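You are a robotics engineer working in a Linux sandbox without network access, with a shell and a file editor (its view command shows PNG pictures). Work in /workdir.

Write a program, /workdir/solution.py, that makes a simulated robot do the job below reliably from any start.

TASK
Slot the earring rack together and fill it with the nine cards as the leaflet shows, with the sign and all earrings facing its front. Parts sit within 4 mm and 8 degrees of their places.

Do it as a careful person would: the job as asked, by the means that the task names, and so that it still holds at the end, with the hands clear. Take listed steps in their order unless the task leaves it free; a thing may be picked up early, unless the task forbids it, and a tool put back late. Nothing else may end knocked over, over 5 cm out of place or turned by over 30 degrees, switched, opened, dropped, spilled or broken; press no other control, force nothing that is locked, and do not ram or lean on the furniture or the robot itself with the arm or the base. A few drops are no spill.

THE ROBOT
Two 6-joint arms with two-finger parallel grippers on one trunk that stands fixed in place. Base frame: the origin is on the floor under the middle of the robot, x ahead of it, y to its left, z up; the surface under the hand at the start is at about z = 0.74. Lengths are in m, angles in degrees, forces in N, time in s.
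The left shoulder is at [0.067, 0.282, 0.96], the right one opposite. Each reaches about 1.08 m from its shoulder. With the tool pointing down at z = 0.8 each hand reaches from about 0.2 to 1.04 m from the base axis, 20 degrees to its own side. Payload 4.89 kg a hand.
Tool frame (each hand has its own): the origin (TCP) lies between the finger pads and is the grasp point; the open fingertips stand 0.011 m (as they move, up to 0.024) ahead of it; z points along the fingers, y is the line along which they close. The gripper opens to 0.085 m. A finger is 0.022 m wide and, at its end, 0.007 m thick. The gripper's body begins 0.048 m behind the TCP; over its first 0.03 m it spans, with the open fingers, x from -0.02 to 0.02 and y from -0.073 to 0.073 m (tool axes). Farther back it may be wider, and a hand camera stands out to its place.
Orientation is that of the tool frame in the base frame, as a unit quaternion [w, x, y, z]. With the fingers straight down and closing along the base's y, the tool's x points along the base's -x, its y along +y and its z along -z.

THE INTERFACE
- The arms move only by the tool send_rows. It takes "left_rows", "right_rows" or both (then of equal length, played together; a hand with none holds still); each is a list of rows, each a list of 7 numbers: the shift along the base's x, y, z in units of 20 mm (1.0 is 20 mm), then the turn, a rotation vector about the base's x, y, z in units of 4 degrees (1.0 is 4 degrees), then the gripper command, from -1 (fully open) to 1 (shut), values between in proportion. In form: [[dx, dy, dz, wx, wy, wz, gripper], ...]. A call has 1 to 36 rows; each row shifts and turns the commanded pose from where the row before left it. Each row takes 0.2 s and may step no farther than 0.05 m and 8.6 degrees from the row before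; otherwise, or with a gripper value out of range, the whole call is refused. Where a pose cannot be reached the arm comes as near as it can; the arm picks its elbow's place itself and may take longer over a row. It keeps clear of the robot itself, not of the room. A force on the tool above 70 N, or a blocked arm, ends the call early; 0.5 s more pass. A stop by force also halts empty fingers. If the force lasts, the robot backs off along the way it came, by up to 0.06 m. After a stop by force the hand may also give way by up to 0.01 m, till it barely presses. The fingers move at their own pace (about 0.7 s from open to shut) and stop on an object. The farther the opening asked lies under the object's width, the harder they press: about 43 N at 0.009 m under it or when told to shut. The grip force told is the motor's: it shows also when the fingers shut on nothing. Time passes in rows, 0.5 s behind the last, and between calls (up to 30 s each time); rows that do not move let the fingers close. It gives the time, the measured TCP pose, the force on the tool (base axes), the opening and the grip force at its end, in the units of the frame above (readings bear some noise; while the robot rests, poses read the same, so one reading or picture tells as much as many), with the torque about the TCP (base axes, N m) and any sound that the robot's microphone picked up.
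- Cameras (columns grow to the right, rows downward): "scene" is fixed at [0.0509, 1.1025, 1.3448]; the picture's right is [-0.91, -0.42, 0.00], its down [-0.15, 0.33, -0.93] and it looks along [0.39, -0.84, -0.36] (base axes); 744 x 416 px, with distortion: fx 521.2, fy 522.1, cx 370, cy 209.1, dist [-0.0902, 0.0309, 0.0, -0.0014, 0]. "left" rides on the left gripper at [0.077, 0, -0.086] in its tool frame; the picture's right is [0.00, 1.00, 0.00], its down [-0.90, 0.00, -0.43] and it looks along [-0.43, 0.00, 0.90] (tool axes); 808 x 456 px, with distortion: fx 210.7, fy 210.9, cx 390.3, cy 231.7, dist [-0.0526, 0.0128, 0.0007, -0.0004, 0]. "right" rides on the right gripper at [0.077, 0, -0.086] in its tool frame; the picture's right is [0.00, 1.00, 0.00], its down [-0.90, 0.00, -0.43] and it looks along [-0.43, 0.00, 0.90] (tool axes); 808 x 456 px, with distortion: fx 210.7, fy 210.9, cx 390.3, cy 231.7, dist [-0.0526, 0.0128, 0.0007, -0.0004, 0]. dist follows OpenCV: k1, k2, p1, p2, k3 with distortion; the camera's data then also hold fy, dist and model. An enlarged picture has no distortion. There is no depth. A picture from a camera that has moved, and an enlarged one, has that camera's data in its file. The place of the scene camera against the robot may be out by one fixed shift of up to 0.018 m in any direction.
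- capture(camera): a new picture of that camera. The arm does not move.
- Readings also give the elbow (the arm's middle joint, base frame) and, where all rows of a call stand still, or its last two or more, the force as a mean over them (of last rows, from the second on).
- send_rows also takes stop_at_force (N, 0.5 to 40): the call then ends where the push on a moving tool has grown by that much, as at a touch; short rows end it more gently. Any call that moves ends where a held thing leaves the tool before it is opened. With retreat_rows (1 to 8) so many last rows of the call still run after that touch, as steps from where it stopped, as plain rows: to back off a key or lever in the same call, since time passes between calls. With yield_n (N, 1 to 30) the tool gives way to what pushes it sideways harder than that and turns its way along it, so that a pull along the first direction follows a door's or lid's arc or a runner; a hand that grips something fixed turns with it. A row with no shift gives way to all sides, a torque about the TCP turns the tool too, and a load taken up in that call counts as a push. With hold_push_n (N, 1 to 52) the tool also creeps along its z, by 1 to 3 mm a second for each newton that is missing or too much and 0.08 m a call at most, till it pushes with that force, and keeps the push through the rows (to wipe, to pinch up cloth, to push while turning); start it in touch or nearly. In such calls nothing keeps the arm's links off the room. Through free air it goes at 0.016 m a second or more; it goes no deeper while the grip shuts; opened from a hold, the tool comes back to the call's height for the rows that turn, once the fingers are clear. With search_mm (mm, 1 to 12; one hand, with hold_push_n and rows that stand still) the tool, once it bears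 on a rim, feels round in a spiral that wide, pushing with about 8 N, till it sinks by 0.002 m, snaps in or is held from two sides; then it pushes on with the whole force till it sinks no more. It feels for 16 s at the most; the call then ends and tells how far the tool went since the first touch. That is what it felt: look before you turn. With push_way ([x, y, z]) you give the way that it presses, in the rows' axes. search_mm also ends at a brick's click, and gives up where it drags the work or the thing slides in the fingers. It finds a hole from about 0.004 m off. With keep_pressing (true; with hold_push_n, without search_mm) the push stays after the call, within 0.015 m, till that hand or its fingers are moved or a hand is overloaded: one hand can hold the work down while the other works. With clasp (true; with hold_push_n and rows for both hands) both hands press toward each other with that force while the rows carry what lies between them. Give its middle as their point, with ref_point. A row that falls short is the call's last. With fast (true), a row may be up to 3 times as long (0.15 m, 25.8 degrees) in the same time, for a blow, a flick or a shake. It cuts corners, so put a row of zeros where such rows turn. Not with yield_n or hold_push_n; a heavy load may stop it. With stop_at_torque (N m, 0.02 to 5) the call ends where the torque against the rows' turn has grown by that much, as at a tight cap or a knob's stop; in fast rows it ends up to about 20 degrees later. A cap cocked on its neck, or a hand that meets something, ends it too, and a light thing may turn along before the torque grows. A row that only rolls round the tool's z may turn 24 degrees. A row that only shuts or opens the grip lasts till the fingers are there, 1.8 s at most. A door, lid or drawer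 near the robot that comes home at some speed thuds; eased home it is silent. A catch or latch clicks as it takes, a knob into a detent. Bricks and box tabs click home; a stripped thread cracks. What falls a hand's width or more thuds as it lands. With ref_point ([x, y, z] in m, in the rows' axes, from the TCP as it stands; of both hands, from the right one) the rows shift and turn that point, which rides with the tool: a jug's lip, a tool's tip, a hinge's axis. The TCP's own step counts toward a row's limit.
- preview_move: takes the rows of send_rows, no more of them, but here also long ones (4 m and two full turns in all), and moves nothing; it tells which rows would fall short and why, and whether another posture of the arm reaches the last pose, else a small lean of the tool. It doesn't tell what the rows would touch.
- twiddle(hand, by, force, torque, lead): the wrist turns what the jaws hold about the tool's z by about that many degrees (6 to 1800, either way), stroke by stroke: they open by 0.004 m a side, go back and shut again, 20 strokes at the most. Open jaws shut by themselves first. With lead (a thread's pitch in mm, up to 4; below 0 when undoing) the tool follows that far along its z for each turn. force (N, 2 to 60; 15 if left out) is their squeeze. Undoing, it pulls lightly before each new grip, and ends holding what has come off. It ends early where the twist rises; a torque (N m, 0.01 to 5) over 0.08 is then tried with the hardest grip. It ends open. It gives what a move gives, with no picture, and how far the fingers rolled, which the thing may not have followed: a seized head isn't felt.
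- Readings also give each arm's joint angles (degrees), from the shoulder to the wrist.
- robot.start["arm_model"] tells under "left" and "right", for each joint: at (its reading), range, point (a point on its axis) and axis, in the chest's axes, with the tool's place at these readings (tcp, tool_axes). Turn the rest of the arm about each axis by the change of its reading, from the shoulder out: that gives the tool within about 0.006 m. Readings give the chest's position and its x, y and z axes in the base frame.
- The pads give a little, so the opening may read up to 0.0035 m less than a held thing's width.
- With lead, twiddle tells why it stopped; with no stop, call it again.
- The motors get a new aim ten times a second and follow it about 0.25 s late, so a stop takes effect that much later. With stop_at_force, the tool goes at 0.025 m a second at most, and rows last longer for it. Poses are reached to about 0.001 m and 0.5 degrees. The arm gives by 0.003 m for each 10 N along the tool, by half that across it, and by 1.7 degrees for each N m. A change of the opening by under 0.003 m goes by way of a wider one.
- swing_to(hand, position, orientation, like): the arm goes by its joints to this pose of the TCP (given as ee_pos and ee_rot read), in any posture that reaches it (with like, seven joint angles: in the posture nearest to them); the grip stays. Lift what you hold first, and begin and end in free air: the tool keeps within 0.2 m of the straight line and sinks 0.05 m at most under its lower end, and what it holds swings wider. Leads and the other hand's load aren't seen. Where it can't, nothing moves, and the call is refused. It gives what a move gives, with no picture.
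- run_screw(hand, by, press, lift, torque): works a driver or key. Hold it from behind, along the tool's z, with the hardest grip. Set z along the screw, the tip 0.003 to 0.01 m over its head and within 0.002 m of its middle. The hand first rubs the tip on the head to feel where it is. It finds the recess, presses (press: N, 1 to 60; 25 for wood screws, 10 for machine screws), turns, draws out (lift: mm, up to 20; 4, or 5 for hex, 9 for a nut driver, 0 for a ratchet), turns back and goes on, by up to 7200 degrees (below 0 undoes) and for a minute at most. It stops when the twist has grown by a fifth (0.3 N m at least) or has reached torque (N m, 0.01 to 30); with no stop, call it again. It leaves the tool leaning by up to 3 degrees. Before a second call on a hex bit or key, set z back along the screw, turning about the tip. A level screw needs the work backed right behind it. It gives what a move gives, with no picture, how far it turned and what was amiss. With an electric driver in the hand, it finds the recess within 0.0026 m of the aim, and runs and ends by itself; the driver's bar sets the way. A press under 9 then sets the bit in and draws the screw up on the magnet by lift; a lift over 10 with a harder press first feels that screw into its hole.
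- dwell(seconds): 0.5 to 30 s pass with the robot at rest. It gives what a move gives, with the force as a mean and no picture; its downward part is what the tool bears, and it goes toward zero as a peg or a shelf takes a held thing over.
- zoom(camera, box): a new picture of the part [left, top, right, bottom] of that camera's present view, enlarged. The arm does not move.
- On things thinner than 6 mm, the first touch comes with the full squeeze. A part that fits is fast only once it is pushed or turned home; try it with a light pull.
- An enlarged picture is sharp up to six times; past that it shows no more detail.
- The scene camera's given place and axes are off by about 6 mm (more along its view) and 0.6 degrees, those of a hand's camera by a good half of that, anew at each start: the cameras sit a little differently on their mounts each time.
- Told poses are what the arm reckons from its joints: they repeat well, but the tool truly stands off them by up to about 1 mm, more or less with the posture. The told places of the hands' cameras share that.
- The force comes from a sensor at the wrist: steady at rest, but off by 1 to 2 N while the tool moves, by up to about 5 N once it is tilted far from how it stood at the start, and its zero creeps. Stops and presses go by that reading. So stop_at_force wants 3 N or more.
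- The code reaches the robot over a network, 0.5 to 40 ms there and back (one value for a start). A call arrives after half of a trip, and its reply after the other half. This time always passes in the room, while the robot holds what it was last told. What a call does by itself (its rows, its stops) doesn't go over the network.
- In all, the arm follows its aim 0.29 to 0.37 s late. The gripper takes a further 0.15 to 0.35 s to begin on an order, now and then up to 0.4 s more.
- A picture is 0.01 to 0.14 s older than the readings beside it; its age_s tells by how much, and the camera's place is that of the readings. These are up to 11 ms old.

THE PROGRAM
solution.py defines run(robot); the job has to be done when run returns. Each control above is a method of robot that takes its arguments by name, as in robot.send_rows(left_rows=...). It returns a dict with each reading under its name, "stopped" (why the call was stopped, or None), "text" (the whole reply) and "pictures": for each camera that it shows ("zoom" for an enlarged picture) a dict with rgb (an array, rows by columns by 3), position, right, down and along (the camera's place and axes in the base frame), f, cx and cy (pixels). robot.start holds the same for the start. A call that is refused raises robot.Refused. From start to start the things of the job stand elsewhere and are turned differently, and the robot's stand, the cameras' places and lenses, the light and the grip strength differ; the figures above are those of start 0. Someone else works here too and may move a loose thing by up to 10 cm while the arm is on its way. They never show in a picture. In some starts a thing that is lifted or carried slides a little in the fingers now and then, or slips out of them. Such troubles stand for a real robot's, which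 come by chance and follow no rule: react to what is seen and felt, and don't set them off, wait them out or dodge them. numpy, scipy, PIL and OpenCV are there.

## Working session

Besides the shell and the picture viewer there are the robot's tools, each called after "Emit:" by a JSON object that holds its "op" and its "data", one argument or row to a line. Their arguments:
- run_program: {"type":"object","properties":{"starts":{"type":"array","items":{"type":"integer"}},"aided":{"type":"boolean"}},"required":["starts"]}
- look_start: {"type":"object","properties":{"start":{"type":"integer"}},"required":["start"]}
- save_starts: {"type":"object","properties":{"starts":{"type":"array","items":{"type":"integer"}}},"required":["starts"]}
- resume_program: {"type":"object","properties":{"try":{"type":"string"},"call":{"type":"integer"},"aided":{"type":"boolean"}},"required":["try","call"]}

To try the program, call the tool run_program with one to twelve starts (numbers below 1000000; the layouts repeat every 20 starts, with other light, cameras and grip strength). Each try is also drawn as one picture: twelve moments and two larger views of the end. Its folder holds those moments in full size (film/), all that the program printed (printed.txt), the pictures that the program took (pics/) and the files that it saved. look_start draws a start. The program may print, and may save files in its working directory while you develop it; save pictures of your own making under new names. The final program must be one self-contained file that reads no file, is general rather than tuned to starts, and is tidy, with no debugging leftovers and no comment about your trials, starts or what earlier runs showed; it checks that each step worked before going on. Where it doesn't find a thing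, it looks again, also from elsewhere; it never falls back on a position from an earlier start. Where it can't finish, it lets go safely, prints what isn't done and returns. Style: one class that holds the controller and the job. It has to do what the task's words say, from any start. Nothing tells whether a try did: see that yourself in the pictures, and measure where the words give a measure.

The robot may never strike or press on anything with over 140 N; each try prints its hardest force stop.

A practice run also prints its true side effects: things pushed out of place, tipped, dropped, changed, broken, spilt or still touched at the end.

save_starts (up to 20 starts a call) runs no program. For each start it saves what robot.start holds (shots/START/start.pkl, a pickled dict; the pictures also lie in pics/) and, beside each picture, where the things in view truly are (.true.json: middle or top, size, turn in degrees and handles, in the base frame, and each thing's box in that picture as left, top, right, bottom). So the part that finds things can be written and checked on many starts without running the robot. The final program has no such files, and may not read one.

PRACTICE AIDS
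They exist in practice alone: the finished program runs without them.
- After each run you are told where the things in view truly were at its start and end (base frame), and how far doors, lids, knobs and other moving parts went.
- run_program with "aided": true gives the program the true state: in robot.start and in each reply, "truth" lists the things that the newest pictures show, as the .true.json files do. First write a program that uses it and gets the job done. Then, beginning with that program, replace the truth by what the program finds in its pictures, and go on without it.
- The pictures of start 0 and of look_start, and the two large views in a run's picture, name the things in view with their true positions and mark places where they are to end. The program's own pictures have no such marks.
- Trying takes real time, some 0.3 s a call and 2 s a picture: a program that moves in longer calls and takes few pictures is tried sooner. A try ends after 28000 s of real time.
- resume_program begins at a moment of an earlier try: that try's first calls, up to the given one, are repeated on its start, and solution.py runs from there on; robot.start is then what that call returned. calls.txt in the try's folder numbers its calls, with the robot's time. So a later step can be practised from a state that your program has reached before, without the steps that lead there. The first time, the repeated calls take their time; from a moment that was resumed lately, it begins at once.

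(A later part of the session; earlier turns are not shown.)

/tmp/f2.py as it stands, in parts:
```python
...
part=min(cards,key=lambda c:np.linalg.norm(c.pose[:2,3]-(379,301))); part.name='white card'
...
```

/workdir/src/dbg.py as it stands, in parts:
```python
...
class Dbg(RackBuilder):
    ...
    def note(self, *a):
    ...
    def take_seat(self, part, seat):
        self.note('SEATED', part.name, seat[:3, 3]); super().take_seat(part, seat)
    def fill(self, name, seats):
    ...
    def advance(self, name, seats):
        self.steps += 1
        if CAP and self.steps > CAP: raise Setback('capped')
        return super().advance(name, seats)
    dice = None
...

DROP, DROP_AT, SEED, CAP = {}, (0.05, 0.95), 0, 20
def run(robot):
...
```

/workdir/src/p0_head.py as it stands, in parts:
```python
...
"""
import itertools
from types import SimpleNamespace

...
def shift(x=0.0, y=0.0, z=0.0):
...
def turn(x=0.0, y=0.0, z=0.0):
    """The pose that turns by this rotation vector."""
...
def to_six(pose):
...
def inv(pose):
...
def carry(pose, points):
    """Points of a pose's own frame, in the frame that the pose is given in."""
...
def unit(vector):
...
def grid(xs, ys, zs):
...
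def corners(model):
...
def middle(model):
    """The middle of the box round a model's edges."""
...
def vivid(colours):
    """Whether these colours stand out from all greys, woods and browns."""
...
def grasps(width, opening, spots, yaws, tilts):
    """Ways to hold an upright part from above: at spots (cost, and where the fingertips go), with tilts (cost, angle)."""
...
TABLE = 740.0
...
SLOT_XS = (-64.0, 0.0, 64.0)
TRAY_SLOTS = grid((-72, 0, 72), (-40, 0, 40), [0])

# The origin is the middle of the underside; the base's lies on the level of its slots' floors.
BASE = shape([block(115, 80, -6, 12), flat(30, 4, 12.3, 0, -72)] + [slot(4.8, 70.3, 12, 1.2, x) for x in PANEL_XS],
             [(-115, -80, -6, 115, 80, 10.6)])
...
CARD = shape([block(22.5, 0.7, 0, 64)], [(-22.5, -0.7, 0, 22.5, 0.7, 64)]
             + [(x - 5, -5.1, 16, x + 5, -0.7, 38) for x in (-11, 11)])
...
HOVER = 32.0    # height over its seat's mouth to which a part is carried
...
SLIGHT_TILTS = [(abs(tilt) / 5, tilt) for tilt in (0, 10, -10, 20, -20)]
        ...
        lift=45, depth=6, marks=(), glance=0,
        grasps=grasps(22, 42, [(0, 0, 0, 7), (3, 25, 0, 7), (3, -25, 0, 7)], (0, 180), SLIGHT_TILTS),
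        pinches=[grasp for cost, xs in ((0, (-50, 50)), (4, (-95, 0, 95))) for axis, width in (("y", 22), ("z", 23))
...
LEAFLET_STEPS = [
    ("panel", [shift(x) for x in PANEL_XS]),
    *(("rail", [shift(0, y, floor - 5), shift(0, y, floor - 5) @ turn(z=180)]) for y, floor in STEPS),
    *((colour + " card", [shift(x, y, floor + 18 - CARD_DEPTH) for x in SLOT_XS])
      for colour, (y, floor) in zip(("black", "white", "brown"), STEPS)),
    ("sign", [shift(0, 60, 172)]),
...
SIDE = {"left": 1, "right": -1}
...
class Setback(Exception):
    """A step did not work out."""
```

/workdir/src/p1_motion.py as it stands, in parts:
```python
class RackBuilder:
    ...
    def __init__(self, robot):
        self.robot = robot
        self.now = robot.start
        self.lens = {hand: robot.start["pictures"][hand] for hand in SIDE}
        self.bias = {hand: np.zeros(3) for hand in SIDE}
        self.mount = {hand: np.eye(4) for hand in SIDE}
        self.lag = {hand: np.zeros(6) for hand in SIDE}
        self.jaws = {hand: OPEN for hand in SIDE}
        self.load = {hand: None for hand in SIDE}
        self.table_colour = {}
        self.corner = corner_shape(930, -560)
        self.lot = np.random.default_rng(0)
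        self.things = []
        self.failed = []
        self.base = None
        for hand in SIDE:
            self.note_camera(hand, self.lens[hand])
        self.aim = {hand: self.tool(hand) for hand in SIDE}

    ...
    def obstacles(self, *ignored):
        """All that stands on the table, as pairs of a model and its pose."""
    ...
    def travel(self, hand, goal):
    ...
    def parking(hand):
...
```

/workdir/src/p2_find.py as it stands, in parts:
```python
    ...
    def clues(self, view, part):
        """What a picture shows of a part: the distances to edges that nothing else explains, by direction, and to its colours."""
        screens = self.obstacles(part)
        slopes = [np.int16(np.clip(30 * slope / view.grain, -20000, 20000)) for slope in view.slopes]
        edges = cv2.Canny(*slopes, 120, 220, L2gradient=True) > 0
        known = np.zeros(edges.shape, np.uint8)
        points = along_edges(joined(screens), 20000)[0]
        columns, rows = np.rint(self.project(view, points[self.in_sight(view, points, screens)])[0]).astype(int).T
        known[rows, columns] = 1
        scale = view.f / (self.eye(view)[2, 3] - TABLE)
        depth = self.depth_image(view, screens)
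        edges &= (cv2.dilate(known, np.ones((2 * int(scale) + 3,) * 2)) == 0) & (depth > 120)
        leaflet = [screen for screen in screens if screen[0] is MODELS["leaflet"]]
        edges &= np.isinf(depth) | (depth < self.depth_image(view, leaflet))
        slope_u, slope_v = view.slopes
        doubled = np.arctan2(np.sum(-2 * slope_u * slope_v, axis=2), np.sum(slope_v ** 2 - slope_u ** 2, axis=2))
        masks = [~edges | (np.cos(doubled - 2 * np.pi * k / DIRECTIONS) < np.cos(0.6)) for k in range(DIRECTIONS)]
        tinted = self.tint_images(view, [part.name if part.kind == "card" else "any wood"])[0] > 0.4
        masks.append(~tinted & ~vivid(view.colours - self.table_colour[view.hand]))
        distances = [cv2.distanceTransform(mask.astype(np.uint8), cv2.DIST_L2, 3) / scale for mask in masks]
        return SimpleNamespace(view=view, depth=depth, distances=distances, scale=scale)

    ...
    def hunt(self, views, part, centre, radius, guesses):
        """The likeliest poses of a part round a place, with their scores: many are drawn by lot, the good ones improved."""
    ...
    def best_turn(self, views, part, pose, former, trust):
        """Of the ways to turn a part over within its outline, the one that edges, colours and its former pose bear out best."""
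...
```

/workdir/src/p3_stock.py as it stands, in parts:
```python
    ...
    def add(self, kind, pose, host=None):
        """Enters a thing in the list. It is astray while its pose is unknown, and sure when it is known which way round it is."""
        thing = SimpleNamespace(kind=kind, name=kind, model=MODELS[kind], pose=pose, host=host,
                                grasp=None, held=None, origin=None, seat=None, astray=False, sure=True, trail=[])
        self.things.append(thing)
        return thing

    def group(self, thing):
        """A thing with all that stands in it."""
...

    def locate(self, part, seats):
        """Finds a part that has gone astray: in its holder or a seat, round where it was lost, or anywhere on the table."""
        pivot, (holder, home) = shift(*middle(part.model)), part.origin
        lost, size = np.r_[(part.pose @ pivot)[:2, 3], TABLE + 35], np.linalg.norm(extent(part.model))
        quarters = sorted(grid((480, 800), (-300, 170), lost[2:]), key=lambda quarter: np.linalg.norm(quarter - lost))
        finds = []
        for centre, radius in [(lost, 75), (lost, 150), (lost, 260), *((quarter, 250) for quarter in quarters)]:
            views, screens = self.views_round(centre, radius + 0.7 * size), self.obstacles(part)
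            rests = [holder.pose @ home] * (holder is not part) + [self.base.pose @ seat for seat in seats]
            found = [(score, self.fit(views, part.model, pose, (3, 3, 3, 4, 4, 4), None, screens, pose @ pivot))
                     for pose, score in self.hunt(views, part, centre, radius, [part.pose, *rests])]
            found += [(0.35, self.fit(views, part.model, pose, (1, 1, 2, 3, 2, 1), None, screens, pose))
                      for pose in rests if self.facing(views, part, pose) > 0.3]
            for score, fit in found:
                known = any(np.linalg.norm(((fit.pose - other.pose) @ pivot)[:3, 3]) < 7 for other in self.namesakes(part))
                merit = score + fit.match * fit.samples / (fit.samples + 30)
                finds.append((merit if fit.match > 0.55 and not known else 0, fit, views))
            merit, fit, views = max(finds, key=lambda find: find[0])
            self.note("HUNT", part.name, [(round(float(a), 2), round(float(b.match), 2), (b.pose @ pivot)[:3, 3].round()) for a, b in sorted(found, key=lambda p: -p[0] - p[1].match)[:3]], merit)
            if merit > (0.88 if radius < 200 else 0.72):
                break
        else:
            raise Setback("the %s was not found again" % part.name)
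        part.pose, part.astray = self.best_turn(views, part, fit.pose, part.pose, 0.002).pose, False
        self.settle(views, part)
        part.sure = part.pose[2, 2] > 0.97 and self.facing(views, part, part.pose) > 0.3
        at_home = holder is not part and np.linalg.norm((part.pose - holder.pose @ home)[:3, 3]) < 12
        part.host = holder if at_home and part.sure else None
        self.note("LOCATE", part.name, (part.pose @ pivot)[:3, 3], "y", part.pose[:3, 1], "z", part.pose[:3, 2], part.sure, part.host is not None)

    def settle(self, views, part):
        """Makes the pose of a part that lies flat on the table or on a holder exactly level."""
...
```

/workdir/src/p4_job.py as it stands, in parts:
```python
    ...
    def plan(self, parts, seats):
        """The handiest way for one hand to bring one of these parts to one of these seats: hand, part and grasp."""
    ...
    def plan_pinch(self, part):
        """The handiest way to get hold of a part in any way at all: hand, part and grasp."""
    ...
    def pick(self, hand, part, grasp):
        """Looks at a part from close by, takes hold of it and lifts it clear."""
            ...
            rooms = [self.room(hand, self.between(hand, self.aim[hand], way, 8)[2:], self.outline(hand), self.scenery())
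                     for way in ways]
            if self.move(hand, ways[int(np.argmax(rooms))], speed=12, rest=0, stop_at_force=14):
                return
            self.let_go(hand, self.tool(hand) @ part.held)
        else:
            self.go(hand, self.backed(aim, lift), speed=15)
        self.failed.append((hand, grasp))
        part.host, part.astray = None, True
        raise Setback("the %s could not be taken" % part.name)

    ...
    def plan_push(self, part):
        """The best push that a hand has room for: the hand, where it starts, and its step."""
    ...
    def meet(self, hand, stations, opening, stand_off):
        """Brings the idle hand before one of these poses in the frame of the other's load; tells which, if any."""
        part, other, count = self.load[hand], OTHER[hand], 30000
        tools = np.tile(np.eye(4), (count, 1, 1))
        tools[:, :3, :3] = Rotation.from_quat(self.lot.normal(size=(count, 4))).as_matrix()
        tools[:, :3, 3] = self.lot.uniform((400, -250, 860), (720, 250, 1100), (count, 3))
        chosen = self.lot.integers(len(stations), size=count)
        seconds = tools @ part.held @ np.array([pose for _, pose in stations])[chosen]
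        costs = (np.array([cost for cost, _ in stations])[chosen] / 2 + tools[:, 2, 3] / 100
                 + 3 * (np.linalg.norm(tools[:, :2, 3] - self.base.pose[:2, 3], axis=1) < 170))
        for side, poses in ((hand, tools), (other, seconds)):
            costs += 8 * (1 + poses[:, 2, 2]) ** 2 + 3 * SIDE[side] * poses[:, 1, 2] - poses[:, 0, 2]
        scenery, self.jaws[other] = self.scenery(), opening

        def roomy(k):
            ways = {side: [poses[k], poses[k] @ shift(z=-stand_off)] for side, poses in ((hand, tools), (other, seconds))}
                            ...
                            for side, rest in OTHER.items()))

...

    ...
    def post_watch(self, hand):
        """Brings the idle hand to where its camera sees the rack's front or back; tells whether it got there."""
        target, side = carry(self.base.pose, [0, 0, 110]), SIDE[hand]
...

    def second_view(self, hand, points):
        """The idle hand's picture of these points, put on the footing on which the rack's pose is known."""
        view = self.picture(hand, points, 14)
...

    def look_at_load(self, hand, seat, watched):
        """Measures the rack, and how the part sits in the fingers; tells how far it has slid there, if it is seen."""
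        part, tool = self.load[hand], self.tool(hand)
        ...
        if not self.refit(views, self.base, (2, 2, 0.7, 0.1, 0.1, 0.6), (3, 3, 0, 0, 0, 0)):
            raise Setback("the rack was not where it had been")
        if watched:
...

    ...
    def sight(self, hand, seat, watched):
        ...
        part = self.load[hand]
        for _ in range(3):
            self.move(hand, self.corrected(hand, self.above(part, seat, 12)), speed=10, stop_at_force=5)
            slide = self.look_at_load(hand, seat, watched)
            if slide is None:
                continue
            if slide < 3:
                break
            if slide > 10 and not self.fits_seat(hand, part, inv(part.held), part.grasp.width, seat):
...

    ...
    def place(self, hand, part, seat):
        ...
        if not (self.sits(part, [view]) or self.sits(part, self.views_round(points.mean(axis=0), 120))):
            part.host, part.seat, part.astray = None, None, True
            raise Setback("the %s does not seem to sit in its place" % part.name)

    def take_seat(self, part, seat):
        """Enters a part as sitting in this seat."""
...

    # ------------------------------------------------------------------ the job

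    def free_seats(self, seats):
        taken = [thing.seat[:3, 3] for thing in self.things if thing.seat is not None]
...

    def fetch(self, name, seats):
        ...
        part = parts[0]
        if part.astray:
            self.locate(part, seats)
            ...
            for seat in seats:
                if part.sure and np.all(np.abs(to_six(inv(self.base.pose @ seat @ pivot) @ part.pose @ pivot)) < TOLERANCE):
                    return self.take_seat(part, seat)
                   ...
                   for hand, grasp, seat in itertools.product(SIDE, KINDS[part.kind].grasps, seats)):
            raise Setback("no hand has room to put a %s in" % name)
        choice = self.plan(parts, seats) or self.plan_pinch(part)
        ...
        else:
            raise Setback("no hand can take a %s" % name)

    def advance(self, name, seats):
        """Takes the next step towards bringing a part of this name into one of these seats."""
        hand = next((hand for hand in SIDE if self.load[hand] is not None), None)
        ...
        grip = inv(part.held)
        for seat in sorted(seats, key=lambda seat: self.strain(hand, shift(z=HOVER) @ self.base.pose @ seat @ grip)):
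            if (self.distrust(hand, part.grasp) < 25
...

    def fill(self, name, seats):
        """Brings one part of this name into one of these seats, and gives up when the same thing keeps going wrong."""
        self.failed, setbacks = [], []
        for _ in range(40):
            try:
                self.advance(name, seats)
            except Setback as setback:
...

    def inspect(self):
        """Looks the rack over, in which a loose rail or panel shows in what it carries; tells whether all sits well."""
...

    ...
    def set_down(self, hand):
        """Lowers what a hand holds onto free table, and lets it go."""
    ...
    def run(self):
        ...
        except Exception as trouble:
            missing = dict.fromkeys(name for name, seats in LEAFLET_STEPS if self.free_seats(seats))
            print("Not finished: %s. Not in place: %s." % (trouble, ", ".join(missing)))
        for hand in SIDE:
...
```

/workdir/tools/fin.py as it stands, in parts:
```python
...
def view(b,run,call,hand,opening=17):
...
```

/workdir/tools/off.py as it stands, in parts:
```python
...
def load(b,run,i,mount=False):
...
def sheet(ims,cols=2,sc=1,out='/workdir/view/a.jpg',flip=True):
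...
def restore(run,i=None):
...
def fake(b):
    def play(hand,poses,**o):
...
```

```bash
cd /workdir && python3 - <<'P'
s=open('src/p2_find.py').read()
old='''        masks.append(~tinted & ~vivid(view.colours - self.table_colour[view.hand]))
'''
new='''        glaring = view.rgb.max(axis=2) > 248
        masks.append(~(tinted | glaring | vivid(view.colours - self.table_colour[view.hand])))
'''
assert old in s
open('src/p2_find.py','w').write(s.replace(old,new))
P
cat tools/off.py | head -70; time python3 /tmp/f2.py
```

```text
import glob,pickle,json,sys,re,time
import numpy as np, cv2
src=''.join(open(f).read() for f in sorted(glob.glob('/workdir/src/p*.py')))
exec(compile(src,'core','exec'))
np.set_printoptions(precision=2,suppress=True,linewidth=170)
from types import SimpleNamespace as NS
def builder(start=0):
    s=pickle.load(open(f'/workdir/shots/{start%20}/start.pkl','rb'))
    return RackBuilder(NS(start=s))
def load(b,run,i,mount=False):
    d=pickle.load(open(f'/workdir/runs/{run}/v{i:03d}.pkl','rb'))
    hand,pic,opening,m=d[:4]
    pic['rgb']=cv2.imdecode(pic['rgb'],1)
    if mount: b.mount.update(m)
    if not isinstance(opening,dict): opening={hand:(b.camera_pose(pic)@inv(CAMERA),opening)}
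    v=b.prepared(hand,pic,opening); v.id=i; v.state=d[4] if len(d)>4 else None
    return v
def truth(i,name):
    T={}
    for c in ('scene','left','right'):
        for t in json.load(open(f'/workdir/shots/{i%20}/pics/000_{c}.true.json'))['things']:
            T[(t['name'],tuple(t['centre']))]=t
    out=[]
    for t in T.values():
        if name in t['name']:
            z=746 if 'base' in name else t['foot_top_z'][0]*1000
            out.append(shift(t['centre'][0]*1000,t['centre'][1]*1000,z)@turn(z=t['yaw']))
    return out
def draw(b,v,items,im=None,screens=(),step=2.0):
    im=v.rgb[:,:,::-1].copy() if im is None else im
    for k,(model,pose) in enumerate(items):
        ends=carry(pose,model.edges[:,:2]); eye=b.eye(v)[:3,3]
        facing=np.einsum("ikj,ij->ik", model.edges[:, 2:] @ pose[:3, :3].T, unit(eye - ends.mean(axis=1)))
        P=np.concatenate([np.linspace(a,c,max(3,int(np.linalg.norm(a-c)/step))) for a,c in ends[facing.max(1)>0.02]])
        P=P[b.in_sight(v,P,[*items,*screens])]
        for u in b.project(v,P)[0]:
            cv2.circle(im,(int(u[0]*16),int(u[1]*16)),10,[(0,0,255),(0,255,0),(255,0,255),(0,255,255)][k%4],-1,cv2.LINE_AA,4)
    return im
def sheet(ims,cols=2,sc=1,out='/workdir/view/a.jpg',flip=True):
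    ims=[cv2.resize(i[::-1,::-1] if flip else i,None,fx=sc,fy=sc,interpolation=cv2.INTER_AREA) for i in ims]
    while len(ims)%cols: ims.append(np.zeros_like(ims[0]))
    cv2.imwrite(out,np.vstack([np.hstack(ims[i:i+cols]) for i in range(0,len(ims),cols)]))
def fits(run):
    F=pickle.load(open(f'/workdir/runs/{run}/fits.pkl','rb'))
    return [NS(who=w,ids=i,model=NS(**m),before=p,after=q,screens=[(NS(**a),c) for a,c in s],spread=sp,search=se,frame=fr) for w,i,m,p,q,s,sp,se,fr in F]
def overlay(b,run,i,F,step=2.0,raw=False):
    v=load(b,run,i,True); im=v.rgb[:,:,::-1].copy()
    if not raw:
        for k,f in enumerate([f for f in F if i in f.ids and len(f.ids)<3]):
            if f.who=='second_view':
                if f.after is not None: v.told=f.before@inv(f.after)@v.told
                continue
            ends=carry(f.after,f.model.edges[:,:2]); eye=b.eye(v)[:3,3]
            facing=np.einsum("ikj,ij->ik", f.model.edges[:, 2:] @ f.after[:3, :3].T, unit(eye - ends.mean(axis=1)))
            P=np.concatenate([np.linspace(a,c,max(3,int(np.linalg.norm(a-c)/step))) for a,c in ends[facing.max(1)>0.02]])
            P=P[b.in_sight(v,P,[(f.model,f.after),*f.screens])]
            for u in b.project(v,P)[0]:
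                cv2.circle(im,(int(u[0]*16),int(u[1]*16)),10,[(0,0,255),(0,255,0),(255,0,255),(0,255,255)][k%4],-1,cv2.LINE_AA,4)
    return im
def restore(run,i=None):
    b=builder(int(run.split('start')[1]))
    i=i or len(glob.glob(f'/workdir/runs/{run}/v*.pkl'))
    v=load(b,run,i,True); st=v.state
    b.things=[NS(**t,model=MODELS[t['kind']]) for t in st['things']]
    for t in b.things: t.host=None if t.host is None else b.things[t.host]
    for t in b.things:
        if not hasattr(t,'sure'):
            t.sure=True; t.astray=False; t.grasp=None
            if t.origin: t.origin=(t if t.origin[0] is None else next(u for u in b.things if u.kind==t.origin[0].kind),t.origin[1]); t.origin=(t.origin[0],inv(t.origin[0].pose)@t.origin[1])
        else:
[255 255 255] [0.13 0.01 0.53] [-0.13 -0.01  5.04]
[255 255 254] [0.13 0.01 0.53] [-0.13 -0.01  5.04]
[255 255 255] [0.13 0.01 0.53] [-0.13 -0.01  5.04]
[255 255 254] [0.13 0.01 0.53] [-0.13 -0.01  5.04]
[254 254 253] [0.13 0.01 0.53] [-0.13 -0.01  5.04]
0.67 0.93 211 [343.36 301.3  750.84] [ 0.32  0.01 -0.95]
real	0m12.165s
user	0m14.273s
sys	0m1.109s
```

```bash
cd /workdir && cat >> /tmp/f2.py <<'P'

fit=f
pose,score=b.hunt(views,part,np.array([380,300,775.]),75,[part.pose])[0]
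fit=b.fit(views,CARD,pose,(3,3,3,4,4,4),None,b.obstacles(part),pose@pivot)
part.pose=b.best_turn(views,part,fit.pose,part.pose,0.002).pose; part.astray=False
b.settle(views,part); print(part.pose)
part.origin=(tray,shift())
seats=LEAFLET_STEPS[5][1]
for hand in SIDE: b.aim[hand]=b.parking(hand)
print(b.plan([part],seats) and 'plan', b.plan_pinch(part) and 'pinch')
try: print(b.plan_push(part))
except Setback as e: print(e)
P
time python3 /tmp/f2.py | tail -22
```

```text
[255 255 255] [0.13 0.01 0.53] [-0.13 -0.01  5.04]
[255 255 254] [0.13 0.01 0.53] [-0.13 -0.01  5.04]
[255 255 255] [0.13 0.01 0.53] [-0.13 -0.01  5.04]
[255 255 254] [0.13 0.01 0.53] [-0.13 -0.01  5.04]
[254 254 253] [0.13 0.01 0.53] [-0.13 -0.01  5.04]
0.67 0.93 211 [343.36 301.3  750.84] [ 0.32  0.01 -0.95]
    TURNS [0.53 0.23 0.53 0.23] [0.93 0.93 0.93 0.93]
[[ -0.03  -0.32   0.95 313.09]
 [  1.    -0.01   0.02 300.56]
 [  0.     0.95   0.32 740.49]
 [  0.     0.     0.     1.  ]]
None None
('left', array([[ -1.  ,   0.  ,   0.  , 343.36],
       [  0.  ,   0.95,   0.31, 338.78],
       [ -0.  ,   0.31,  -0.95, 766.79],
       [  0.  ,   0.  ,   0.  ,   1.  ]]), array([  -0., -138.,    0.]))
real	0m19.500s
user	0m22.477s
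sys	0m1.551s
```

```bash
cd /workdir && ls runs | tail -45 | tr '\n' ' '; for r in runs/031_start322 runs/033_start331 runs/031_start331 runs/033_start322; do [ -d $r ] && echo $r && grep -v "  fit\|  play\|held\|TRUTH\|VERIFY\|LOAD\|error\|pressed" $r/log.txt | tail -14 | cut -c1-220; done; sed -n 70,110p tools/off.py; cat tools/mk_resume.py; ls exp
```

```text
029_start200 030_start200 031_start301 031_start302 031_start303 031_start307 031_start311 031_start312 031_start313 031_start314 031_start316 031_start319 032_start0 033_start321 033_start322 033_start324 033_start325 033_start326 033_start328 033_start329 033_start330 033_start331 033_start335 034_start341 034_start343 034_start344 034_start347 034_start349 034_start350 034_start352 034_start355 034_start356 034_start358 035_start400 035_start401 035_start402 035_start403 035_start404 035_start405 035_start406 035_start407 035_start408 035_start409 035_start410 035_start411 runs/033_start331
           ~~~~~~~~~~~~~~~^^^^^^^^^^^^^
  File "solution.py", line 1757, in advance
    return self.fetch(name, seats)
           ~~~~~~~~~~^^^^^^^^^^^^^
  File "solution.py", line 1749, in fetch
    self.nudge(part)
    ~~~~~~~~~~^^^^^^
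  File "solution.py", line 1495, in nudge
    hand, start, step = self.plan_push(part)
                        ~~~~~~~~~~~~~~^^^^^^
  File "solution.py", line 1491, in plan_push
    raise Setback("no hand gets at the %s" % part.name)
<run_path>.Setback: no hand gets at the black card

runs/033_start322
           ~~~~~~~~~~~~~~~^^^^^^^^^^^^^
  File "solution.py", line 1757, in advance
    return self.fetch(name, seats)
           ~~~~~~~~~~^^^^^^^^^^^^^
  File "solution.py", line 1749, in fetch
    self.nudge(part)
    ~~~~~~~~~~^^^^^^
  File "solution.py", line 1495, in nudge
    hand, start, step = self.plan_push(part)
                        ~~~~~~~~~~~~~~^^^^^^
  File "solution.py", line 1491, in plan_push
    raise Setback("no hand gets at the %s" % part.name)
<run_path>.Setback: no hand gets at the black card

        else:
            if t.origin: t.origin=(b.things[t.origin[0]],t.origin[1])
            t.grasp=t.grasp and NS(**t.grasp)
    for t in b.things: t.trail=list(getattr(t,'trail',[]))
    if 'walls' in st: b.corner=corner_shape(*st['walls'])
    b.note=lambda *a:print('   ',*a)
    b.load={h:None if k is None else b.things[k] for h,k in st['load'].items()}
    b.base=b.things[0]; b.table_colour=st['table']; b.aim=dict(v.tools)
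    return b,v
def fake(b):
    def play(hand,poses,**o):
        for p in poses:
            d=to_six(inv(b.aim[hand])@p); assert np.linalg.norm(d[:3])<=50 and np.linalg.norm(d[3:])<=8.6,d
            b.aim[hand]=p
        b.now=dict(b.now,stopped=None); return True
    b.play=play; b.tool=lambda h:b.aim[h]; b.aim={h:b.parking(h) for h in SIDE}
    b.opening=lambda h:max(b.jaws[h],1.4); b.holds=lambda h,g,l:True
    b.picture=lambda *a:None; b.refit=lambda *a:True
    b.fit_warily=lambda v,m,pose,*a:NS(pose=pose,match=1.0,moved=np.zeros(6)); b.best_turn=lambda v,p,pose,f,t:NS(pose=pose,match=1.0); b.facing=lambda *a:1
    b.second_view=lambda *a:None
    def place(hand,part,seat): print('    PLACE',hand); b.take_seat(part,seat); b.load[hand]=None
    b.place=place
    def locate(part,seats): part.astray=False; part.sure=False
    b.locate=locate
# mk_resume.py BODYFILE RUN@CALL... : a solution.py that takes up the state of an earlier try (development only)
import sys,pickle,base64,glob,zlib,re
import numpy as np
body=open(sys.argv[1]).read(); blobs={}
plain=lambda o: {k:plain(v) for k,v in o.items()} if isinstance(o,dict) else [plain(v) for v in o] if isinstance(o,(list,tuple)) else ('ARR',o.tolist()) if isinstance(o,np.ndarray) else o.item() if isinstance(o,np.generic) else o
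for arg in sys.argv[2:]:
    run,call,*view=arg.split('@'); call=int(call); L=open(f'/workdir/runs/{run}/log.txt').read()
    rows=[(int(c),int(t),l) for c,t,l in re.findall(r'^\[(\d+) t(\d+) r\d+\](.*)',L,re.M)]
    t=[t for c,t,l in rows if c<=call][-1]
    i=max(int(k) for c,_,l in rows if c<=call for m in re.findall(r' v \[(.*?)\]',l) for k in m.split(','))
    i=int(view[0]) if view else i
    d=pickle.load(open(f'/workdir/runs/{run}/v{i:03d}.pkl','rb')); st=dict(d[4]); st.pop('truth',None)
    blobs[t]=dict(state=st,mount=d[3]); print(arg,'view',i,'t',t)
blob=repr(plain(blobs))
src=''.join(open(f).read() for f in sorted(glob.glob('/workdir/src/p*.py')))+open('/workdir/src/dbg.py').read()
src+=f'''

def _arr(o):
    if isinstance(o, tuple) and len(o) == 2 and o[0] == 'ARR': return np.array(o[1])
    if isinstance(o, dict): return {{k: _arr(v) for k, v in o.items()}}
    if isinstance(o, list): return [_arr(v) for v in o]
    return o
ALL = _arr({blob})
def run(robot):
    SAVED = ALL[min(ALL, key=lambda t: abs(t - robot.start['time']))]
    start = dict(robot.start); start['pictures'] = {{h: robot.capture(camera=h)['pictures'][h] for h in SIDE}}
    class R:
        def __getattr__(self, k): return start if k == 'start' else getattr(robot, k)
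    b = Dbg(R()); st = SAVED['state']; b.mount = SAVED['mount']; b.table_colour = st['table']
    for t in st['things']:
        n = b.add(t['kind'], t['pose']); vars(n).update(t)
    for t in b.things:
        t.host = None if t.host is None else b.things[t.host]
        if t.origin is not None: t.origin = (t if t.origin[0] is None else b.things[t.origin[0]], t.origin[1])
        if t.origin is not None and t.origin[1][2, 3] > 500: t.origin = (t.origin[0], inv(t.origin[0].pose) @ t.origin[1])
        t.grasp = t.grasp and SimpleNamespace(**t.grasp)
    b.base = b.things[0]; b.load = {{h: None if k is None else b.things[k] for h, k in st['load'].items()}}
    b.corner = corner_shape(*st.get('walls', (985, -585)))
    b.jaws = {{h: b.load[h].grasp.shut if b.load[h] else b.opening(h) for h in SIDE}}
    finish(b, lambda: experiment(b))
'''+body
open('/workdir/solution.py','w').write(src); compile(src,'s','exec'); print('ok')
buckle.py
one.py
scoop.py
seesaw.py
```

```bash
cd /workdir && cat > /tmp/g1.py <<'P'
exec(open('/workdir/tools/off.py').read())
ims=[]
for run in ('033_start331','033_start322'):
    L=open(f'/workdir/runs/{run}/log.txt').read()
    for l in L.split('\n'):
        if any(k in l for k in ('FORCED','LOCATE','NUDGE','SETBACK','SEATED')): last=l; print(run[-3:],l[:170]) if 'SEATED' not in l or 'card' in l else 0
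    b,v=restore(run)
    n=v.id
    for i in (n-4,n-2):
        ims.append(load(b,run,i).rgb[:,:,::-1])
sheet(ims,2,0.9)
P
python3 /tmp/g1.py | tail -40; ls start0/pics; cat exp/one.py
```

```text
331 [95 t256 r363] FORCED DROP rail [ 519.41 -286.23  877.1 ]
331 [98 t262 r369] SETBACK the rail slipped out of the fingers
331 [108 t287 r410] LOCATE rail [ 516.27 -300.24  751.5 ] y [-0.98 -0.18 -0.  ] z [-0.  0.  1.] True False
331 [146 t395 r518] FORCED DROP rail [558.87   0.88 959.75]
331 [149 t406 r529] SETBACK the rail slipped out of the fingers
331 [160 t434 r580] LOCATE rail [554.34  -0.73 842.59] y [-0.38  0.92  0.01] z [ 0.   -0.01  1.  ] True False
331 [175 t497 r642] SEATED black card [ 64. -48.  37.]
331 [183 t516 r662] FORCED DROP black card [442.08 144.02 952.51]
331 [186 t524 r670] SETBACK the black card slipped out of the fingers
331 [197 t550 r725] LOCATE black card [423.59 151.96 761.1 ] y [ 0. -0.  1.] z [-1.   -0.05  0.  ] False False
331 [197 t550 r727] NUDGE left [423.59 112.82 759.3 ] [ 0. 33.  0.] z [-0.  0. -1.] y [-0. -1.  0.]
331 [213 t618 r792] LOCATE black card [423.47 173.27 761.1 ] y [ 0. -0.  1.] z [-1. -0.  0.] False False
331 [213 t618 r794] SETBACK no hand gets at the black card
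331 [213 t618 r795] SETBACK no hand gets at the black card
331 [213 t618 r797] SETBACK no hand gets at the black card
331 [213 t618 r798] SETBACK no hand gets at the black card
331 [213 t618 r800] SETBACK no hand gets at the black card
331 [213 t618 r802] SETBACK no hand gets at the black card
322 [74 t203 r292] FORCED DROP panel [813.94 164.22 876.62]
322 [77 t210 r298] SETBACK the panel slipped out of the fingers
322 [89 t238 r343] LOCATE panel [787.21 176.7  856.  ] y [ 0.86 -0.51  0.  ] z [-0.  0.  1.] True False
322 [170 t455 r590] SEATED black card [ 64. -48.  37.]
322 [186 t492 r643] SEATED black card [  0. -48.  37.]
322 [195 t513 r668] FORCED DROP black card [645.66 -53.63 957.8 ]
322 [198 t525 r679] SETBACK the black card slipped out of the fingers
322 [219 t605 r801] LOCATE black card [631.5  -48.57 819.5 ] y [-0.64 -0.05 -0.76] z [-0.53 -0.69  0.49] False False
322 [219 t605 r803] SETBACK no hand gets at the black card
322 [219 t605 r804] SETBACK no hand gets at the black card
322 [219 t605 r805] SETBACK no hand gets at the black card
322 [219 t605 r806] SETBACK no hand gets at the black card
322 [219 t605 r807] SETBACK no hand gets at the black card
322 [219 t605 r808] SETBACK no hand gets at the black card
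000_left.json
000_left.png
000_right.json
000_right.png
000_scene.json
000_scene.png
def experiment(b):
    for part in b.things:
        if part.origin is not None and part.seat is None and all(part is not p for p in b.load.values()): part.astray = True
    name, seats = next((name, seats) for name, seats in LEAFLET_STEPS if b.free_seats(seats))
    b.fill(name, b.free_seats(seats))
    for h in SIDE: b.park(h)
```

View /workdir/view/a.jpg

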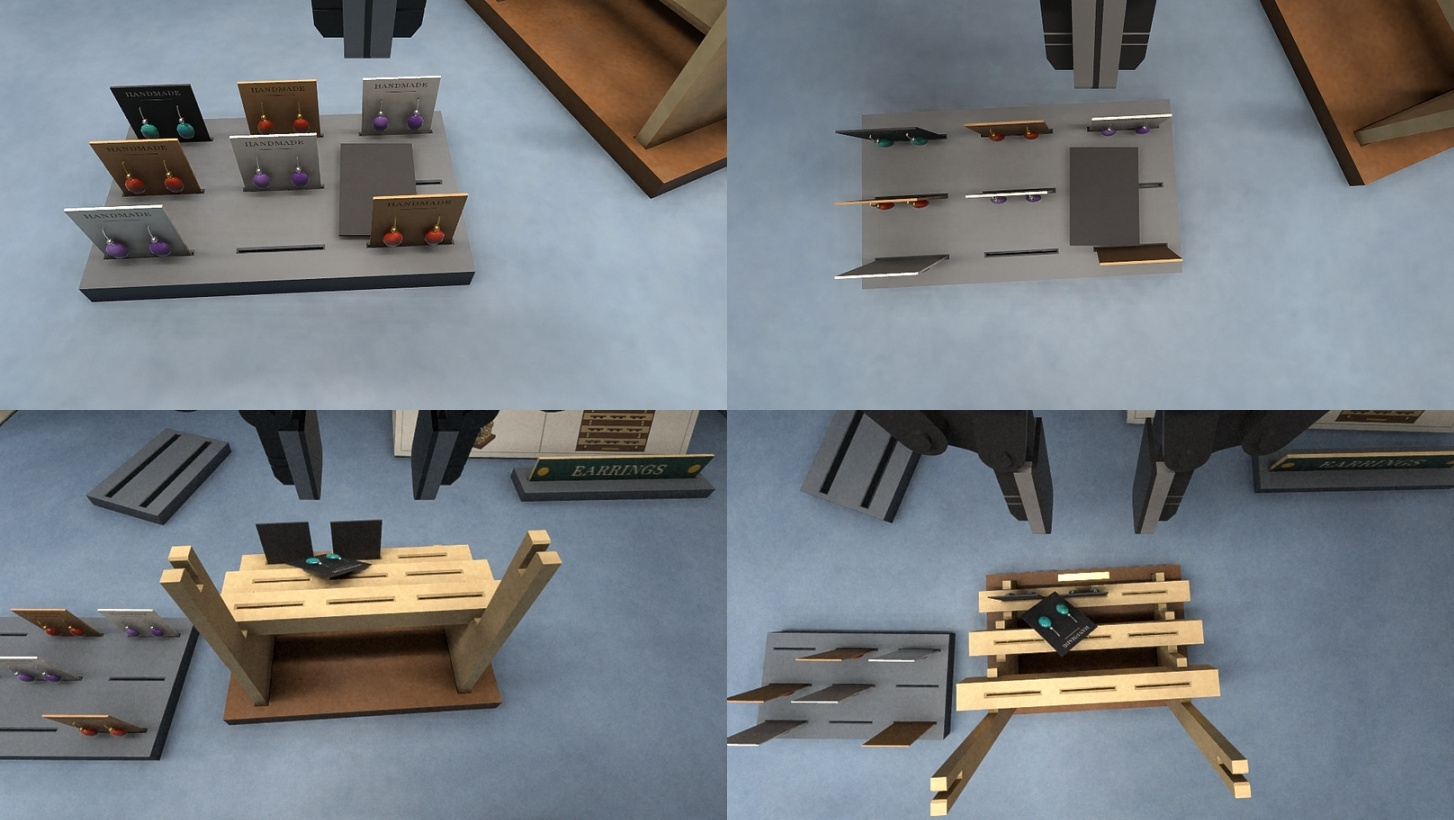

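```bash
cd /workdir && python3 - <<'P'
import re
def sub(s,old,new,n=1):
    assert s.count(old)>=1,old
    if n==1: assert s.count(old)==1,(s.count(old),old)
    return s.replace(old,new)
s=open('src/p0_head.py').read()
s=sub(s,'import itertools\n','import contextlib\nimport itertools\n')
s=sub(s,'''TRAY_SLOTS = grid((-72, 0, 72), (-40, 0, 40), [0])
''','''TRAY_SLOTS = grid((-72, 0, 72), (-40, 0, 40), [0])
TRAY_SEATS = [shift(*place) @ turn(z=yaw) for place in TRAY_SLOTS for yaw in (0, 180)]
''')
open('src/p0_head.py','w').write(s)

s=open('src/p1_motion.py').read()
s=sub(s,'''        self.base = None
''','''        self.base = None
        self.site = None    # what parts are being put into: the base, or the cards' holder
''')
open('src/p1_motion.py','w').write(s)

s=open('src/p3_stock.py').read()
s=sub(s,'origin=None, seat=None, astray','origin=None, astray')
s=sub(s,'''    def locate(self, part, seats):
        """Finds a part that has gone astray: in its holder or a seat, round where it was lost, or anywhere on the table."""''',
'''    def locate(self, part, seats, anywhere=True):
        """Finds a part that has gone astray: in its holder or a seat, round where it was lost, or anywhere on the table."""''')
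s=sub(s,'''        finds = []
        for centre, radius in [(lost, 75), (lost, 150), (lost, 260), *((quarter, 250) for quarter in quarters)]:''',
'''        finds = []
        for centre, radius in [(lost, 75), (lost, 150)] + anywhere * [(centre, 255) for centre in (lost, *quarters)]:''')
s=sub(s,'[self.base.pose @ seat for seat in seats]','[self.site.pose @ seat for seat in seats]')
s=sub(s,'(part.pose - holder.pose @ home)[:3, 3]) < 12','(part.pose - holder.pose @ home)[:3, 3]) < 11')
open('src/p3_stock.py','w').write(s)

s=open('src/p4_job.py').read()
head,tail=s.split('    # ------------------------------------------------------------------ the job\n')
keep='tools[:, :2, 3] - self.base.pose[:2, 3]'
head=head.replace(keep,'@@@').replace('self.base','self.site').replace('@@@',keep)
head=sub(head,'carry(self.site.pose, corners(BASE))','carry(self.site.pose, corners(self.site.model))')
head=sub(head,'raise Setback("the rack was not where it had been")','raise Setback("the %s was not where it had been" % self.site.name)',0)
head=sub(head,'part.host, part.seat, part.astray = None, None, True','part.host, part.astray = None, True')
head=sub(head,'part.host, part.seat, part.pose = self.site, seat, self.site.pose','part.host, part.pose = self.site, self.site.pose')
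head=sub(head,"sees the rack's front or back","sees the site's front or back")
head=sub(head,"on which the rack's pose is known","on which the site's pose is known")
head=sub(head,"Measures the rack, and","Measures the site, and")
a=tail.index('    def free_seats'); b=tail.index('        if part.astray:')
tail=tail[:a]+'''    def free_seats(self, site, seats):
        taken = [inv(site.pose) @ part.pose for part in self.group(site)[1:]]
        return [seat for seat in seats if all(np.linalg.norm((seat - pose)[:3, 3]) > 11 for pose in taken)]

    def steps_left(self):
        """The leaflet's steps that are still open: the part's name and the free seats."""
        return [(name, free) for name, seats in LEAFLET_STEPS if (free := self.free_seats(self.base, seats))]

    def fallen(self, parts):
        """Those of these parts that have been handled and stand in nothing."""
        return [part for part in parts if part.host is None and part.origin is not None]

    def fetch(self, parts, seats):
        """Gets one of these parts into a hand, or at least nearer to that."""
        parts = [part for part in parts if part.astray][:1] or self.fallen(parts) or parts
        part = parts[0]
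'''+tail[b:]
tail=sub(tail,'to_six(inv(self.base.pose @ seat @ pivot)','to_six(inv(self.site.pose @ seat @ pivot)')
tail=sub(tail,'put a %s in" % name)','put a %s in" % part.name)')
tail=sub(tail,'can take a %s" % name)','can take a %s" % part.name)')
tail=sub(tail,'''    def advance(self, name, seats):
        """Takes the next step towards bringing a part of this name into one of these seats."""''','''    def advance(self, parts, seats):
        """Takes the next step towards bringing one of these parts into one of these seats."""''')
tail=sub(tail,'self.fetch(name, seats)','self.fetch(parts, seats)')
tail=sub(tail,'shift(z=HOVER) @ self.base.pose @ seat','shift(z=HOVER) @ self.site.pose @ seat')
a=tail.index('    def fill'); b=tail.index('    def inspect')
tail=tail[:a]+'''    def fill(self, parts, site, seats):
        """Brings one of these parts into one of these seats of a site, and gives up when the same thing keeps going wrong."""
        self.site, self.failed, setbacks = site, [], []
        for _ in range(40):
            try:
                self.advance(parts, seats)
            except Setback as setback:
                self.note("SETBACK", setback)
                setbacks.append(str(setback))
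                if setbacks.count(setbacks[-1]) > 5:
                    raise
            if len(self.free_seats(site, seats)) < len(seats):
                return
        raise Setback("no %s could be brought into its place" % parts[0].name)

    def clear_away(self, card):
        """Moves the nearest thing that can be moved from a fallen card: a card into another seat, an empty rail onto the table."""
        holder, (name, due) = card.origin[0], self.steps_left()[0]
        seated = [part for part in self.group(self.base) if part.kind == "card"]

        def distance(pose):
            return np.linalg.norm((pose[:3, 3] - carry(card.pose, middle(CARD)))[:2])

        near = [part for part in self.things if part.host is not None and distance(part.pose) < 160]
        for part in sorted(near, key=lambda part: distance(part.pose)):
            if part.kind == "card":
                for site, seats in ((self.base, due * (part.name == name)), (holder, self.free_seats(holder, TRAY_SEATS))):
                    seats = [seat for seat in seats if distance(site.pose @ seat) > distance(part.pose) + 15]
                    self.site = site
                    if self.plan([part], seats):
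                        return self.fill([part], site, seats)
            elif part.kind == "rail" and all(abs((inv(part.pose) @ other.pose)[1, 3]) > 5 for other in seated):
                self.site = self.base
                if choice := self.plan([part], [inv(self.base.pose) @ part.pose]):
                    self.pick(*choice)
                    return self.set_down(choice[0])
        raise Setback("the %s lies where no hand gets it out" % card.name)

    def dig_out(self, card):
        """Clears away what stands round a fallen card, piece by piece, till the card can be put back into its holder."""
        holder = card.origin[0]
        for _ in range(14):
            self.failed = []
            self.clear_away(card)
            card.astray = True
            with contextlib.suppress(Setback):
                self.locate(card, [], anywhere=False)
                return self.fill([card], holder, self.free_seats(holder, TRAY_SEATS))
            if any(self.load.values()):
                break
        raise Setback("the %s could not be put back into its holder" % card.name)

    def take_step(self, name, seats):
        """Brings a part of this name into one of these seats of the rack, or else frees the fallen card that holds this up."""
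        parts = [part for part in self.things if part.name == name and part.host is not self.base]
        try:
            self.fill(parts, self.base, seats)
        except Setback:
            cards = self.fallen(part for part in parts if part.kind == "card")
            if not cards or any(self.load.values()):
                raise
            self.dig_out(cards[0])

'''+tail[b:]
tail=sub(tail,'part.host, part.seat, part.astray = None, None, True','part.host, part.astray = None, True')
tail=sub(tail,'''        for _ in range(3):
            for name, seats in LEAFLET_STEPS:
                while self.free_seats(seats):
                    self.fill(name, self.free_seats(seats))
            if self.inspect():
                return
''','''        for _ in range(3):
            for _ in range(45):
                for name, seats in self.steps_left()[:1]:
                    self.take_step(name, seats)
            if not self.steps_left() and self.inspect():
                return
''')
tail=sub(tail,'''            missing = dict.fromkeys(name for name, seats in LEAFLET_STEPS if self.free_seats(seats))
''','''            missing = dict(self.steps_left() if self.base else LEAFLET_STEPS)
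''')
open('src/p4_job.py','w').write(head+'    # ------------------------------------------------------------------ the job\n'+tail)
P
grep -n "\.seat\b" src/*.py; grep -n "self.base" src/p4_job.py | cut -c1-150
```

```text
254:                 + 3 * (np.linalg.norm(tools[:, :2, 3] - self.base.pose[:2, 3], axis=1) < 170))
465:        return [(name, free) for name, seats in LEAFLET_STEPS if (free := self.free_seats(self.base, seats))]
528:        seated = [part for part in self.group(self.base) if part.kind == "card"]
536:                for site, seats in ((self.base, due * (part.name == name)), (holder, self.free_seats(holder, TRAY_SEATS))):
542:                self.site = self.base
543:                if choice := self.plan([part], [inv(self.base.pose) @ part.pose]):
564:        parts = [part for part in self.things if part.name == name and part.host is not self.base]
566:            self.fill(parts, self.base, seats)
575:        views = self.views_round(carry(self.base.pose, [0, 0, 100]), 140)
614:            missing = dict(self.steps_left() if self.base else LEAFLET_STEPS)
```

```bash
cd /workdir && python3 - <<'P'
def sub(s,old,new):
    assert s.count(old)==1,(s.count(old),old)
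    return s.replace(old,new)
s=open('src/p4_job.py').read()
a=s.index('    def clear_away'); b=s.index('    def inspect')
s=s[:a]+'''    def clear_away(self, card):
        """Moves the nearest card or empty rail that can be moved away from a fallen card; tells whether there is one."""
        holder, (name, due) = card.origin[0], self.steps_left()[0]
        seated = [part for part in self.group(self.base) if part.kind == "card"]

        def distance(pose):
            return np.linalg.norm((pose[:3, 3] - carry(card.pose, middle(CARD)))[:2])

        near = [part for part in self.things if part.host is not None and distance(part.pose) < 160]
        for part in sorted(near, key=lambda part: distance(part.pose)):
            if part.kind == "card":
                for site, seats in ((self.base, due * (part.name == name)), (holder, self.free_seats(holder, TRAY_SEATS))):
                    seats = [seat for seat in seats if distance(site.pose @ seat) > distance(part.pose) + 15]
                    self.site = site
                    if self.plan([part], seats):
                        self.fill([part], site, seats)
                        return True
            elif part.kind == "rail" and all(abs((inv(part.pose) @ other.pose)[1, 3]) > 5 for other in seated):
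                self.site = self.base
                if choice := self.plan([part], [inv(self.base.pose) @ part.pose]):
                    self.pick(*choice)
                    self.set_down(choice[0])
                    return True
        return False

    def dig_out(self, card):
        """Clears away what stands round a fallen card, piece by piece, till the card can be put back into its holder."""
        holder = card.origin[0]
        for _ in range(14):
            with contextlib.suppress(Setback):
                if any(self.load.values()) or not self.clear_away(card):
                    break
                card.astray = True
                self.locate(card, [], anywhere=False)
                return self.fill([card], holder, self.free_seats(holder, TRAY_SEATS))
        raise Setback("the %s could not be got out from where it fell" % card.name)

    def take_steps(self):
        """Takes the open steps in the leaflet's order, and frees a fallen card that holds them up."""
        rescues = 0
        while steps := self.steps_left():
            name, seats = steps[0]
            parts = [part for part in self.things if part.name == name and part.host is not self.base]
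            try:
                self.fill(parts, self.base, seats)
            except Setback:
                cards, rescues = [part for part in self.fallen(parts) if part.kind == "card"], rescues + 1
                if not cards or rescues > 3 or any(self.load.values()):
                    raise
                self.dig_out(cards[0])

'''+s[b:]
s=sub(s,'''            for _ in range(45):
                for name, seats in self.steps_left()[:1]:
                    self.take_step(name, seats)
            if not self.steps_left() and self.inspect():
''','''            self.take_steps()
            if self.inspect():
''')
open('src/p4_job.py','w').write(s)

s=open('src/p3_stock.py').read()
s=sub(s,'''        else:
            raise Setback("the %s was not found again" % part.name)
        part.pose, part.astray''','''        else:
            part.pose = shift(z=TABLE - (part.pose @ pivot)[2, 3]) @ part.pose
            raise Setback("the %s was not found again" % part.name)
        part.pose, part.astray''')
open('src/p3_stock.py','w').write(s)

s=open('src/p0_head.py').read()
s=sub(s,'grasps(22, 42, [(0, 0, 0, 7), (3, 25, 0, 7), (3, -25, 0, 7)], (0, 180), SLIGHT_TILTS)',
 'grasps(22, 42, [(0, 0, 0, 7), (3, 25, 0, 7), (3, -25, 0, 7), (14, 50, 0, 7), (14, -50, 0, 7)], (0, 180), SLIGHT_TILTS)')
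open('src/p0_head.py','w').write(s)

s=open('src/dbg.py').read()
s=sub(s,'''    def fill(self, name, seats):
        self.steps = 0
        try: super().fill(name, seats)
        except Setback as e:
            self.note('GAVE UP', name, e); print('GAVE UP', name, e, 'call', self.calls); raise
''','''    def fill(self, parts, site, seats):
        self.steps = 0; self.note('FILL', parts[0].name, site.name, len(seats))
        try: super().fill(parts, site, seats)
        except Setback as e:
            self.note('GAVE UP', parts[0].name, e); print('GAVE UP', parts[0].name, e, 'call', self.calls); raise
    unseen = None
    def locate(self, part, seats, anywhere=True):
        if self.unseen is part and anywhere: raise Setback('not found (skipped)')
        self.unseen = part; super().locate(part, seats, anywhere and not GAP); self.unseen = None
    def set_down(self, hand):
        self.note('SET_DOWN', self.load[hand].name); super().set_down(hand)
    def place(self, hand, part, seat):
        if part.kind == 'card' and GAP and not hasattr(self, 'gapped'):
            dice = np.random.default_rng(int(1e5 * abs(self.robot.start['left_ee_pos'][1])) + SEED)
            if sum(t.kind == 'card' for t in self.group(self.base)) == dice.integers(*GAP):
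                self.gapped = True
                y = dice.choice([-28, -28, 12]) + dice.uniform(-6, 6)
                goal = self.base.pose @ shift(dice.uniform(-60, 60), y, max(seat[2, 3] + 75, 100 + y * .75 + 36)) @ turn(z=dice.uniform(-15, 15)) @ inv(part.held)
                self.travel(hand, goal); self.note('FORCED DROP', part.name, carry(inv(self.base.pose) @ goal @ part.held, [0, 0, 0]))
                self.jaws[hand] = 10; self.play(hand, [self.aim[hand]] * 6)
        super().place(hand, part, seat)
''')
s=sub(s,'''    def advance(self, name, seats):''','''    def advance(self, parts, seats):''')
s=sub(s,'super().advance(name, seats)','super().advance(parts, seats)')
s=sub(s,"self.note('SEATED', part.name, seat[:3, 3])","self.note('SEATED', part.name, self.site.name, seat[:3, 3])")
s=sub(s,'DROP, DROP_AT, SEED, CAP = {}, (0.05, 0.95), 0, 20','DROP, DROP_AT, SEED, CAP, GAP = {}, (0.05, 0.95), 0, 20, None')
open('src/dbg.py','w').write(s)

s=open('tools/off.py').read()
s=sub(s,"def locate(part,seats): part.astray","def locate(part,seats,anywhere=True): part.astray")
s=sub(s,"b.base=b.things[0]; b.table_colour=st['table']","b.base=b.site=b.things[0]; b.table_colour=st['table']")
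s=sub(s,"print('    PLACE',hand)","print('    PLACE',hand,part.name,b.site.name,seat[:3,3])")
open('tools/off.py','w').write(s)
P
cat > /tmp/d1.py <<'P'
exec(open('/workdir/tools/off.py').read())
run=sys.argv[1]
b,v=restore(run); fake(b)
card=next(t for t in b.things if t.kind=='card' and t.host is None and t.origin)
pivot=shift(*middle(CARD))
if len(sys.argv)>2:
    pose=eval(sys.argv[2]); card.pose=b.base.pose@pose
print(to_six(inv(b.base.pose)@card.pose@pivot))
def stop(msg):
    def f(*a): print('   >>>',msg); raise SystemExit
    return f
b.tip_up=stop('tip up')
def nudge(part):
    h,s,st=b.plan_push(part); print('   >>> nudge',h,carry(inv(b.base.pose),carry(s,[0,0,24])),st); raise SystemExit
b.nudge=nudge
pick=b.pick
def p(hand,part,grasp):
    print('  pick',hand,part.name,to_six(inv(b.base.pose)@part.pose)[:3], round(time.time()-t0))
    if part is card: raise SystemExit
    pick(hand,part,grasp)
b.pick=p; b.note=lambda *a:None
t0=time.time()
b.take_steps()
P
(python3 /tmp/d1.py 033_start322 2>&1 | tail -12) & (python3 /tmp/d1.py 033_start331 2>&1 | tail -12 > /tmp/o2); wait; cat /tmp/o2
```

```text
[ -5.06 -41.59 170.08   0.45   0.16 -28.63]
  pick right black card [ -5.09 -41.32 138.08] 0
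    ~~~~~~~~~~~~^^
  File "core", line 1849, in take_steps
  File "core", line 1830, in dig_out
  File "core", line 1815, in clear_away
  File "core", line 1790, in fill
  File "core", line 1774, in advance
  File "core", line 1762, in fetch
  File "/tmp/d1.py", line 20, in p
    pick(hand,part,grasp)
    ~~~~^^^^^^^^^^^^^^^^^
  File "core", line 1365, in pick
TypeError: fake.<locals>.<lambda>() got an unexpected keyword argument 'reach'
```

```bash
cd /workdir && sed -i 's/b.refit=lambda \*a:True/b.refit=lambda *a,**k:True/' tools/off.py && python3 - <<'P'
s=open('/tmp/d1.py').read()
s=s.replace("if len(sys.argv)>2:\n    pose=eval(sys.argv[2]); card.pose=b.base.pose@pose\n","""def frm(c,y,z):
    y,z=unit(np.array(y,float)),unit(np.array(z,float)); P=shift(*c); P[:3,:3]=Rotation.from_matrix(np.c_[np.cross(y,z),y,z]).as_matrix(); return P@inv(pivot)
def seat(n):
    todo=[(name,s) for name,seats in LEAFLET_STEPS if 'card' in name for s in b.free_seats(b.base,seats)[::-1]]
    for name,s in todo[:n]:
        p=next((t for t in b.things if t.name==name and t.host is not None and t.host is not b.base),None)
        if p: p.origin=(p.host,inv(p.host.pose)@p.pose); b.take_seat(p,s)
if len(sys.argv)>2: exec(sys.argv[2])
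card.astray=False
""")
open('/tmp/d1.py','w').write(s)
P
(python3 /tmp/d1.py 033_start322 "card.pose=frm((631.5,-48.57,819.5),(-0.64,-0.05,-0.76),(-0.53,-0.69,0.49))" 2>&1 | tail -12) & (python3 /tmp/d1.py 033_start331 "card.pose=frm((423.47,173.27,761.1),(0,0,1),(-1,0,0))" 2>&1 | tail -12 > /tmp/o2); wait; cat /tmp/o2
```

```text
[ 26.46 -25.02  72.88 -47.32 -38.34  18.81]
  pick right black card [ -0. -48.  37.] 5
    PLACE right black card base [-64. -48.  37.]
  pick right black card [ 47.63 -43.16  57.16] 7
[-53.95 243.44  15.8   57.   -85.61 -85.73]
  pick left brown card [-92.16 240.92   1.52] 7
    PLACE left brown card card holder [  0. -40.   0.]
  pick left black card [ 32.35 348.78   1.36] 47
    PLACE left black card base [  0. -48.  37.]
  pick left white card [-17.01 213.5    1.31] 83
    PLACE left white card card holder [-72.  40.   0.]
   >>> nudge left [-98.48 270.02  16.22] [133.3  -35.72   0.  ]
```

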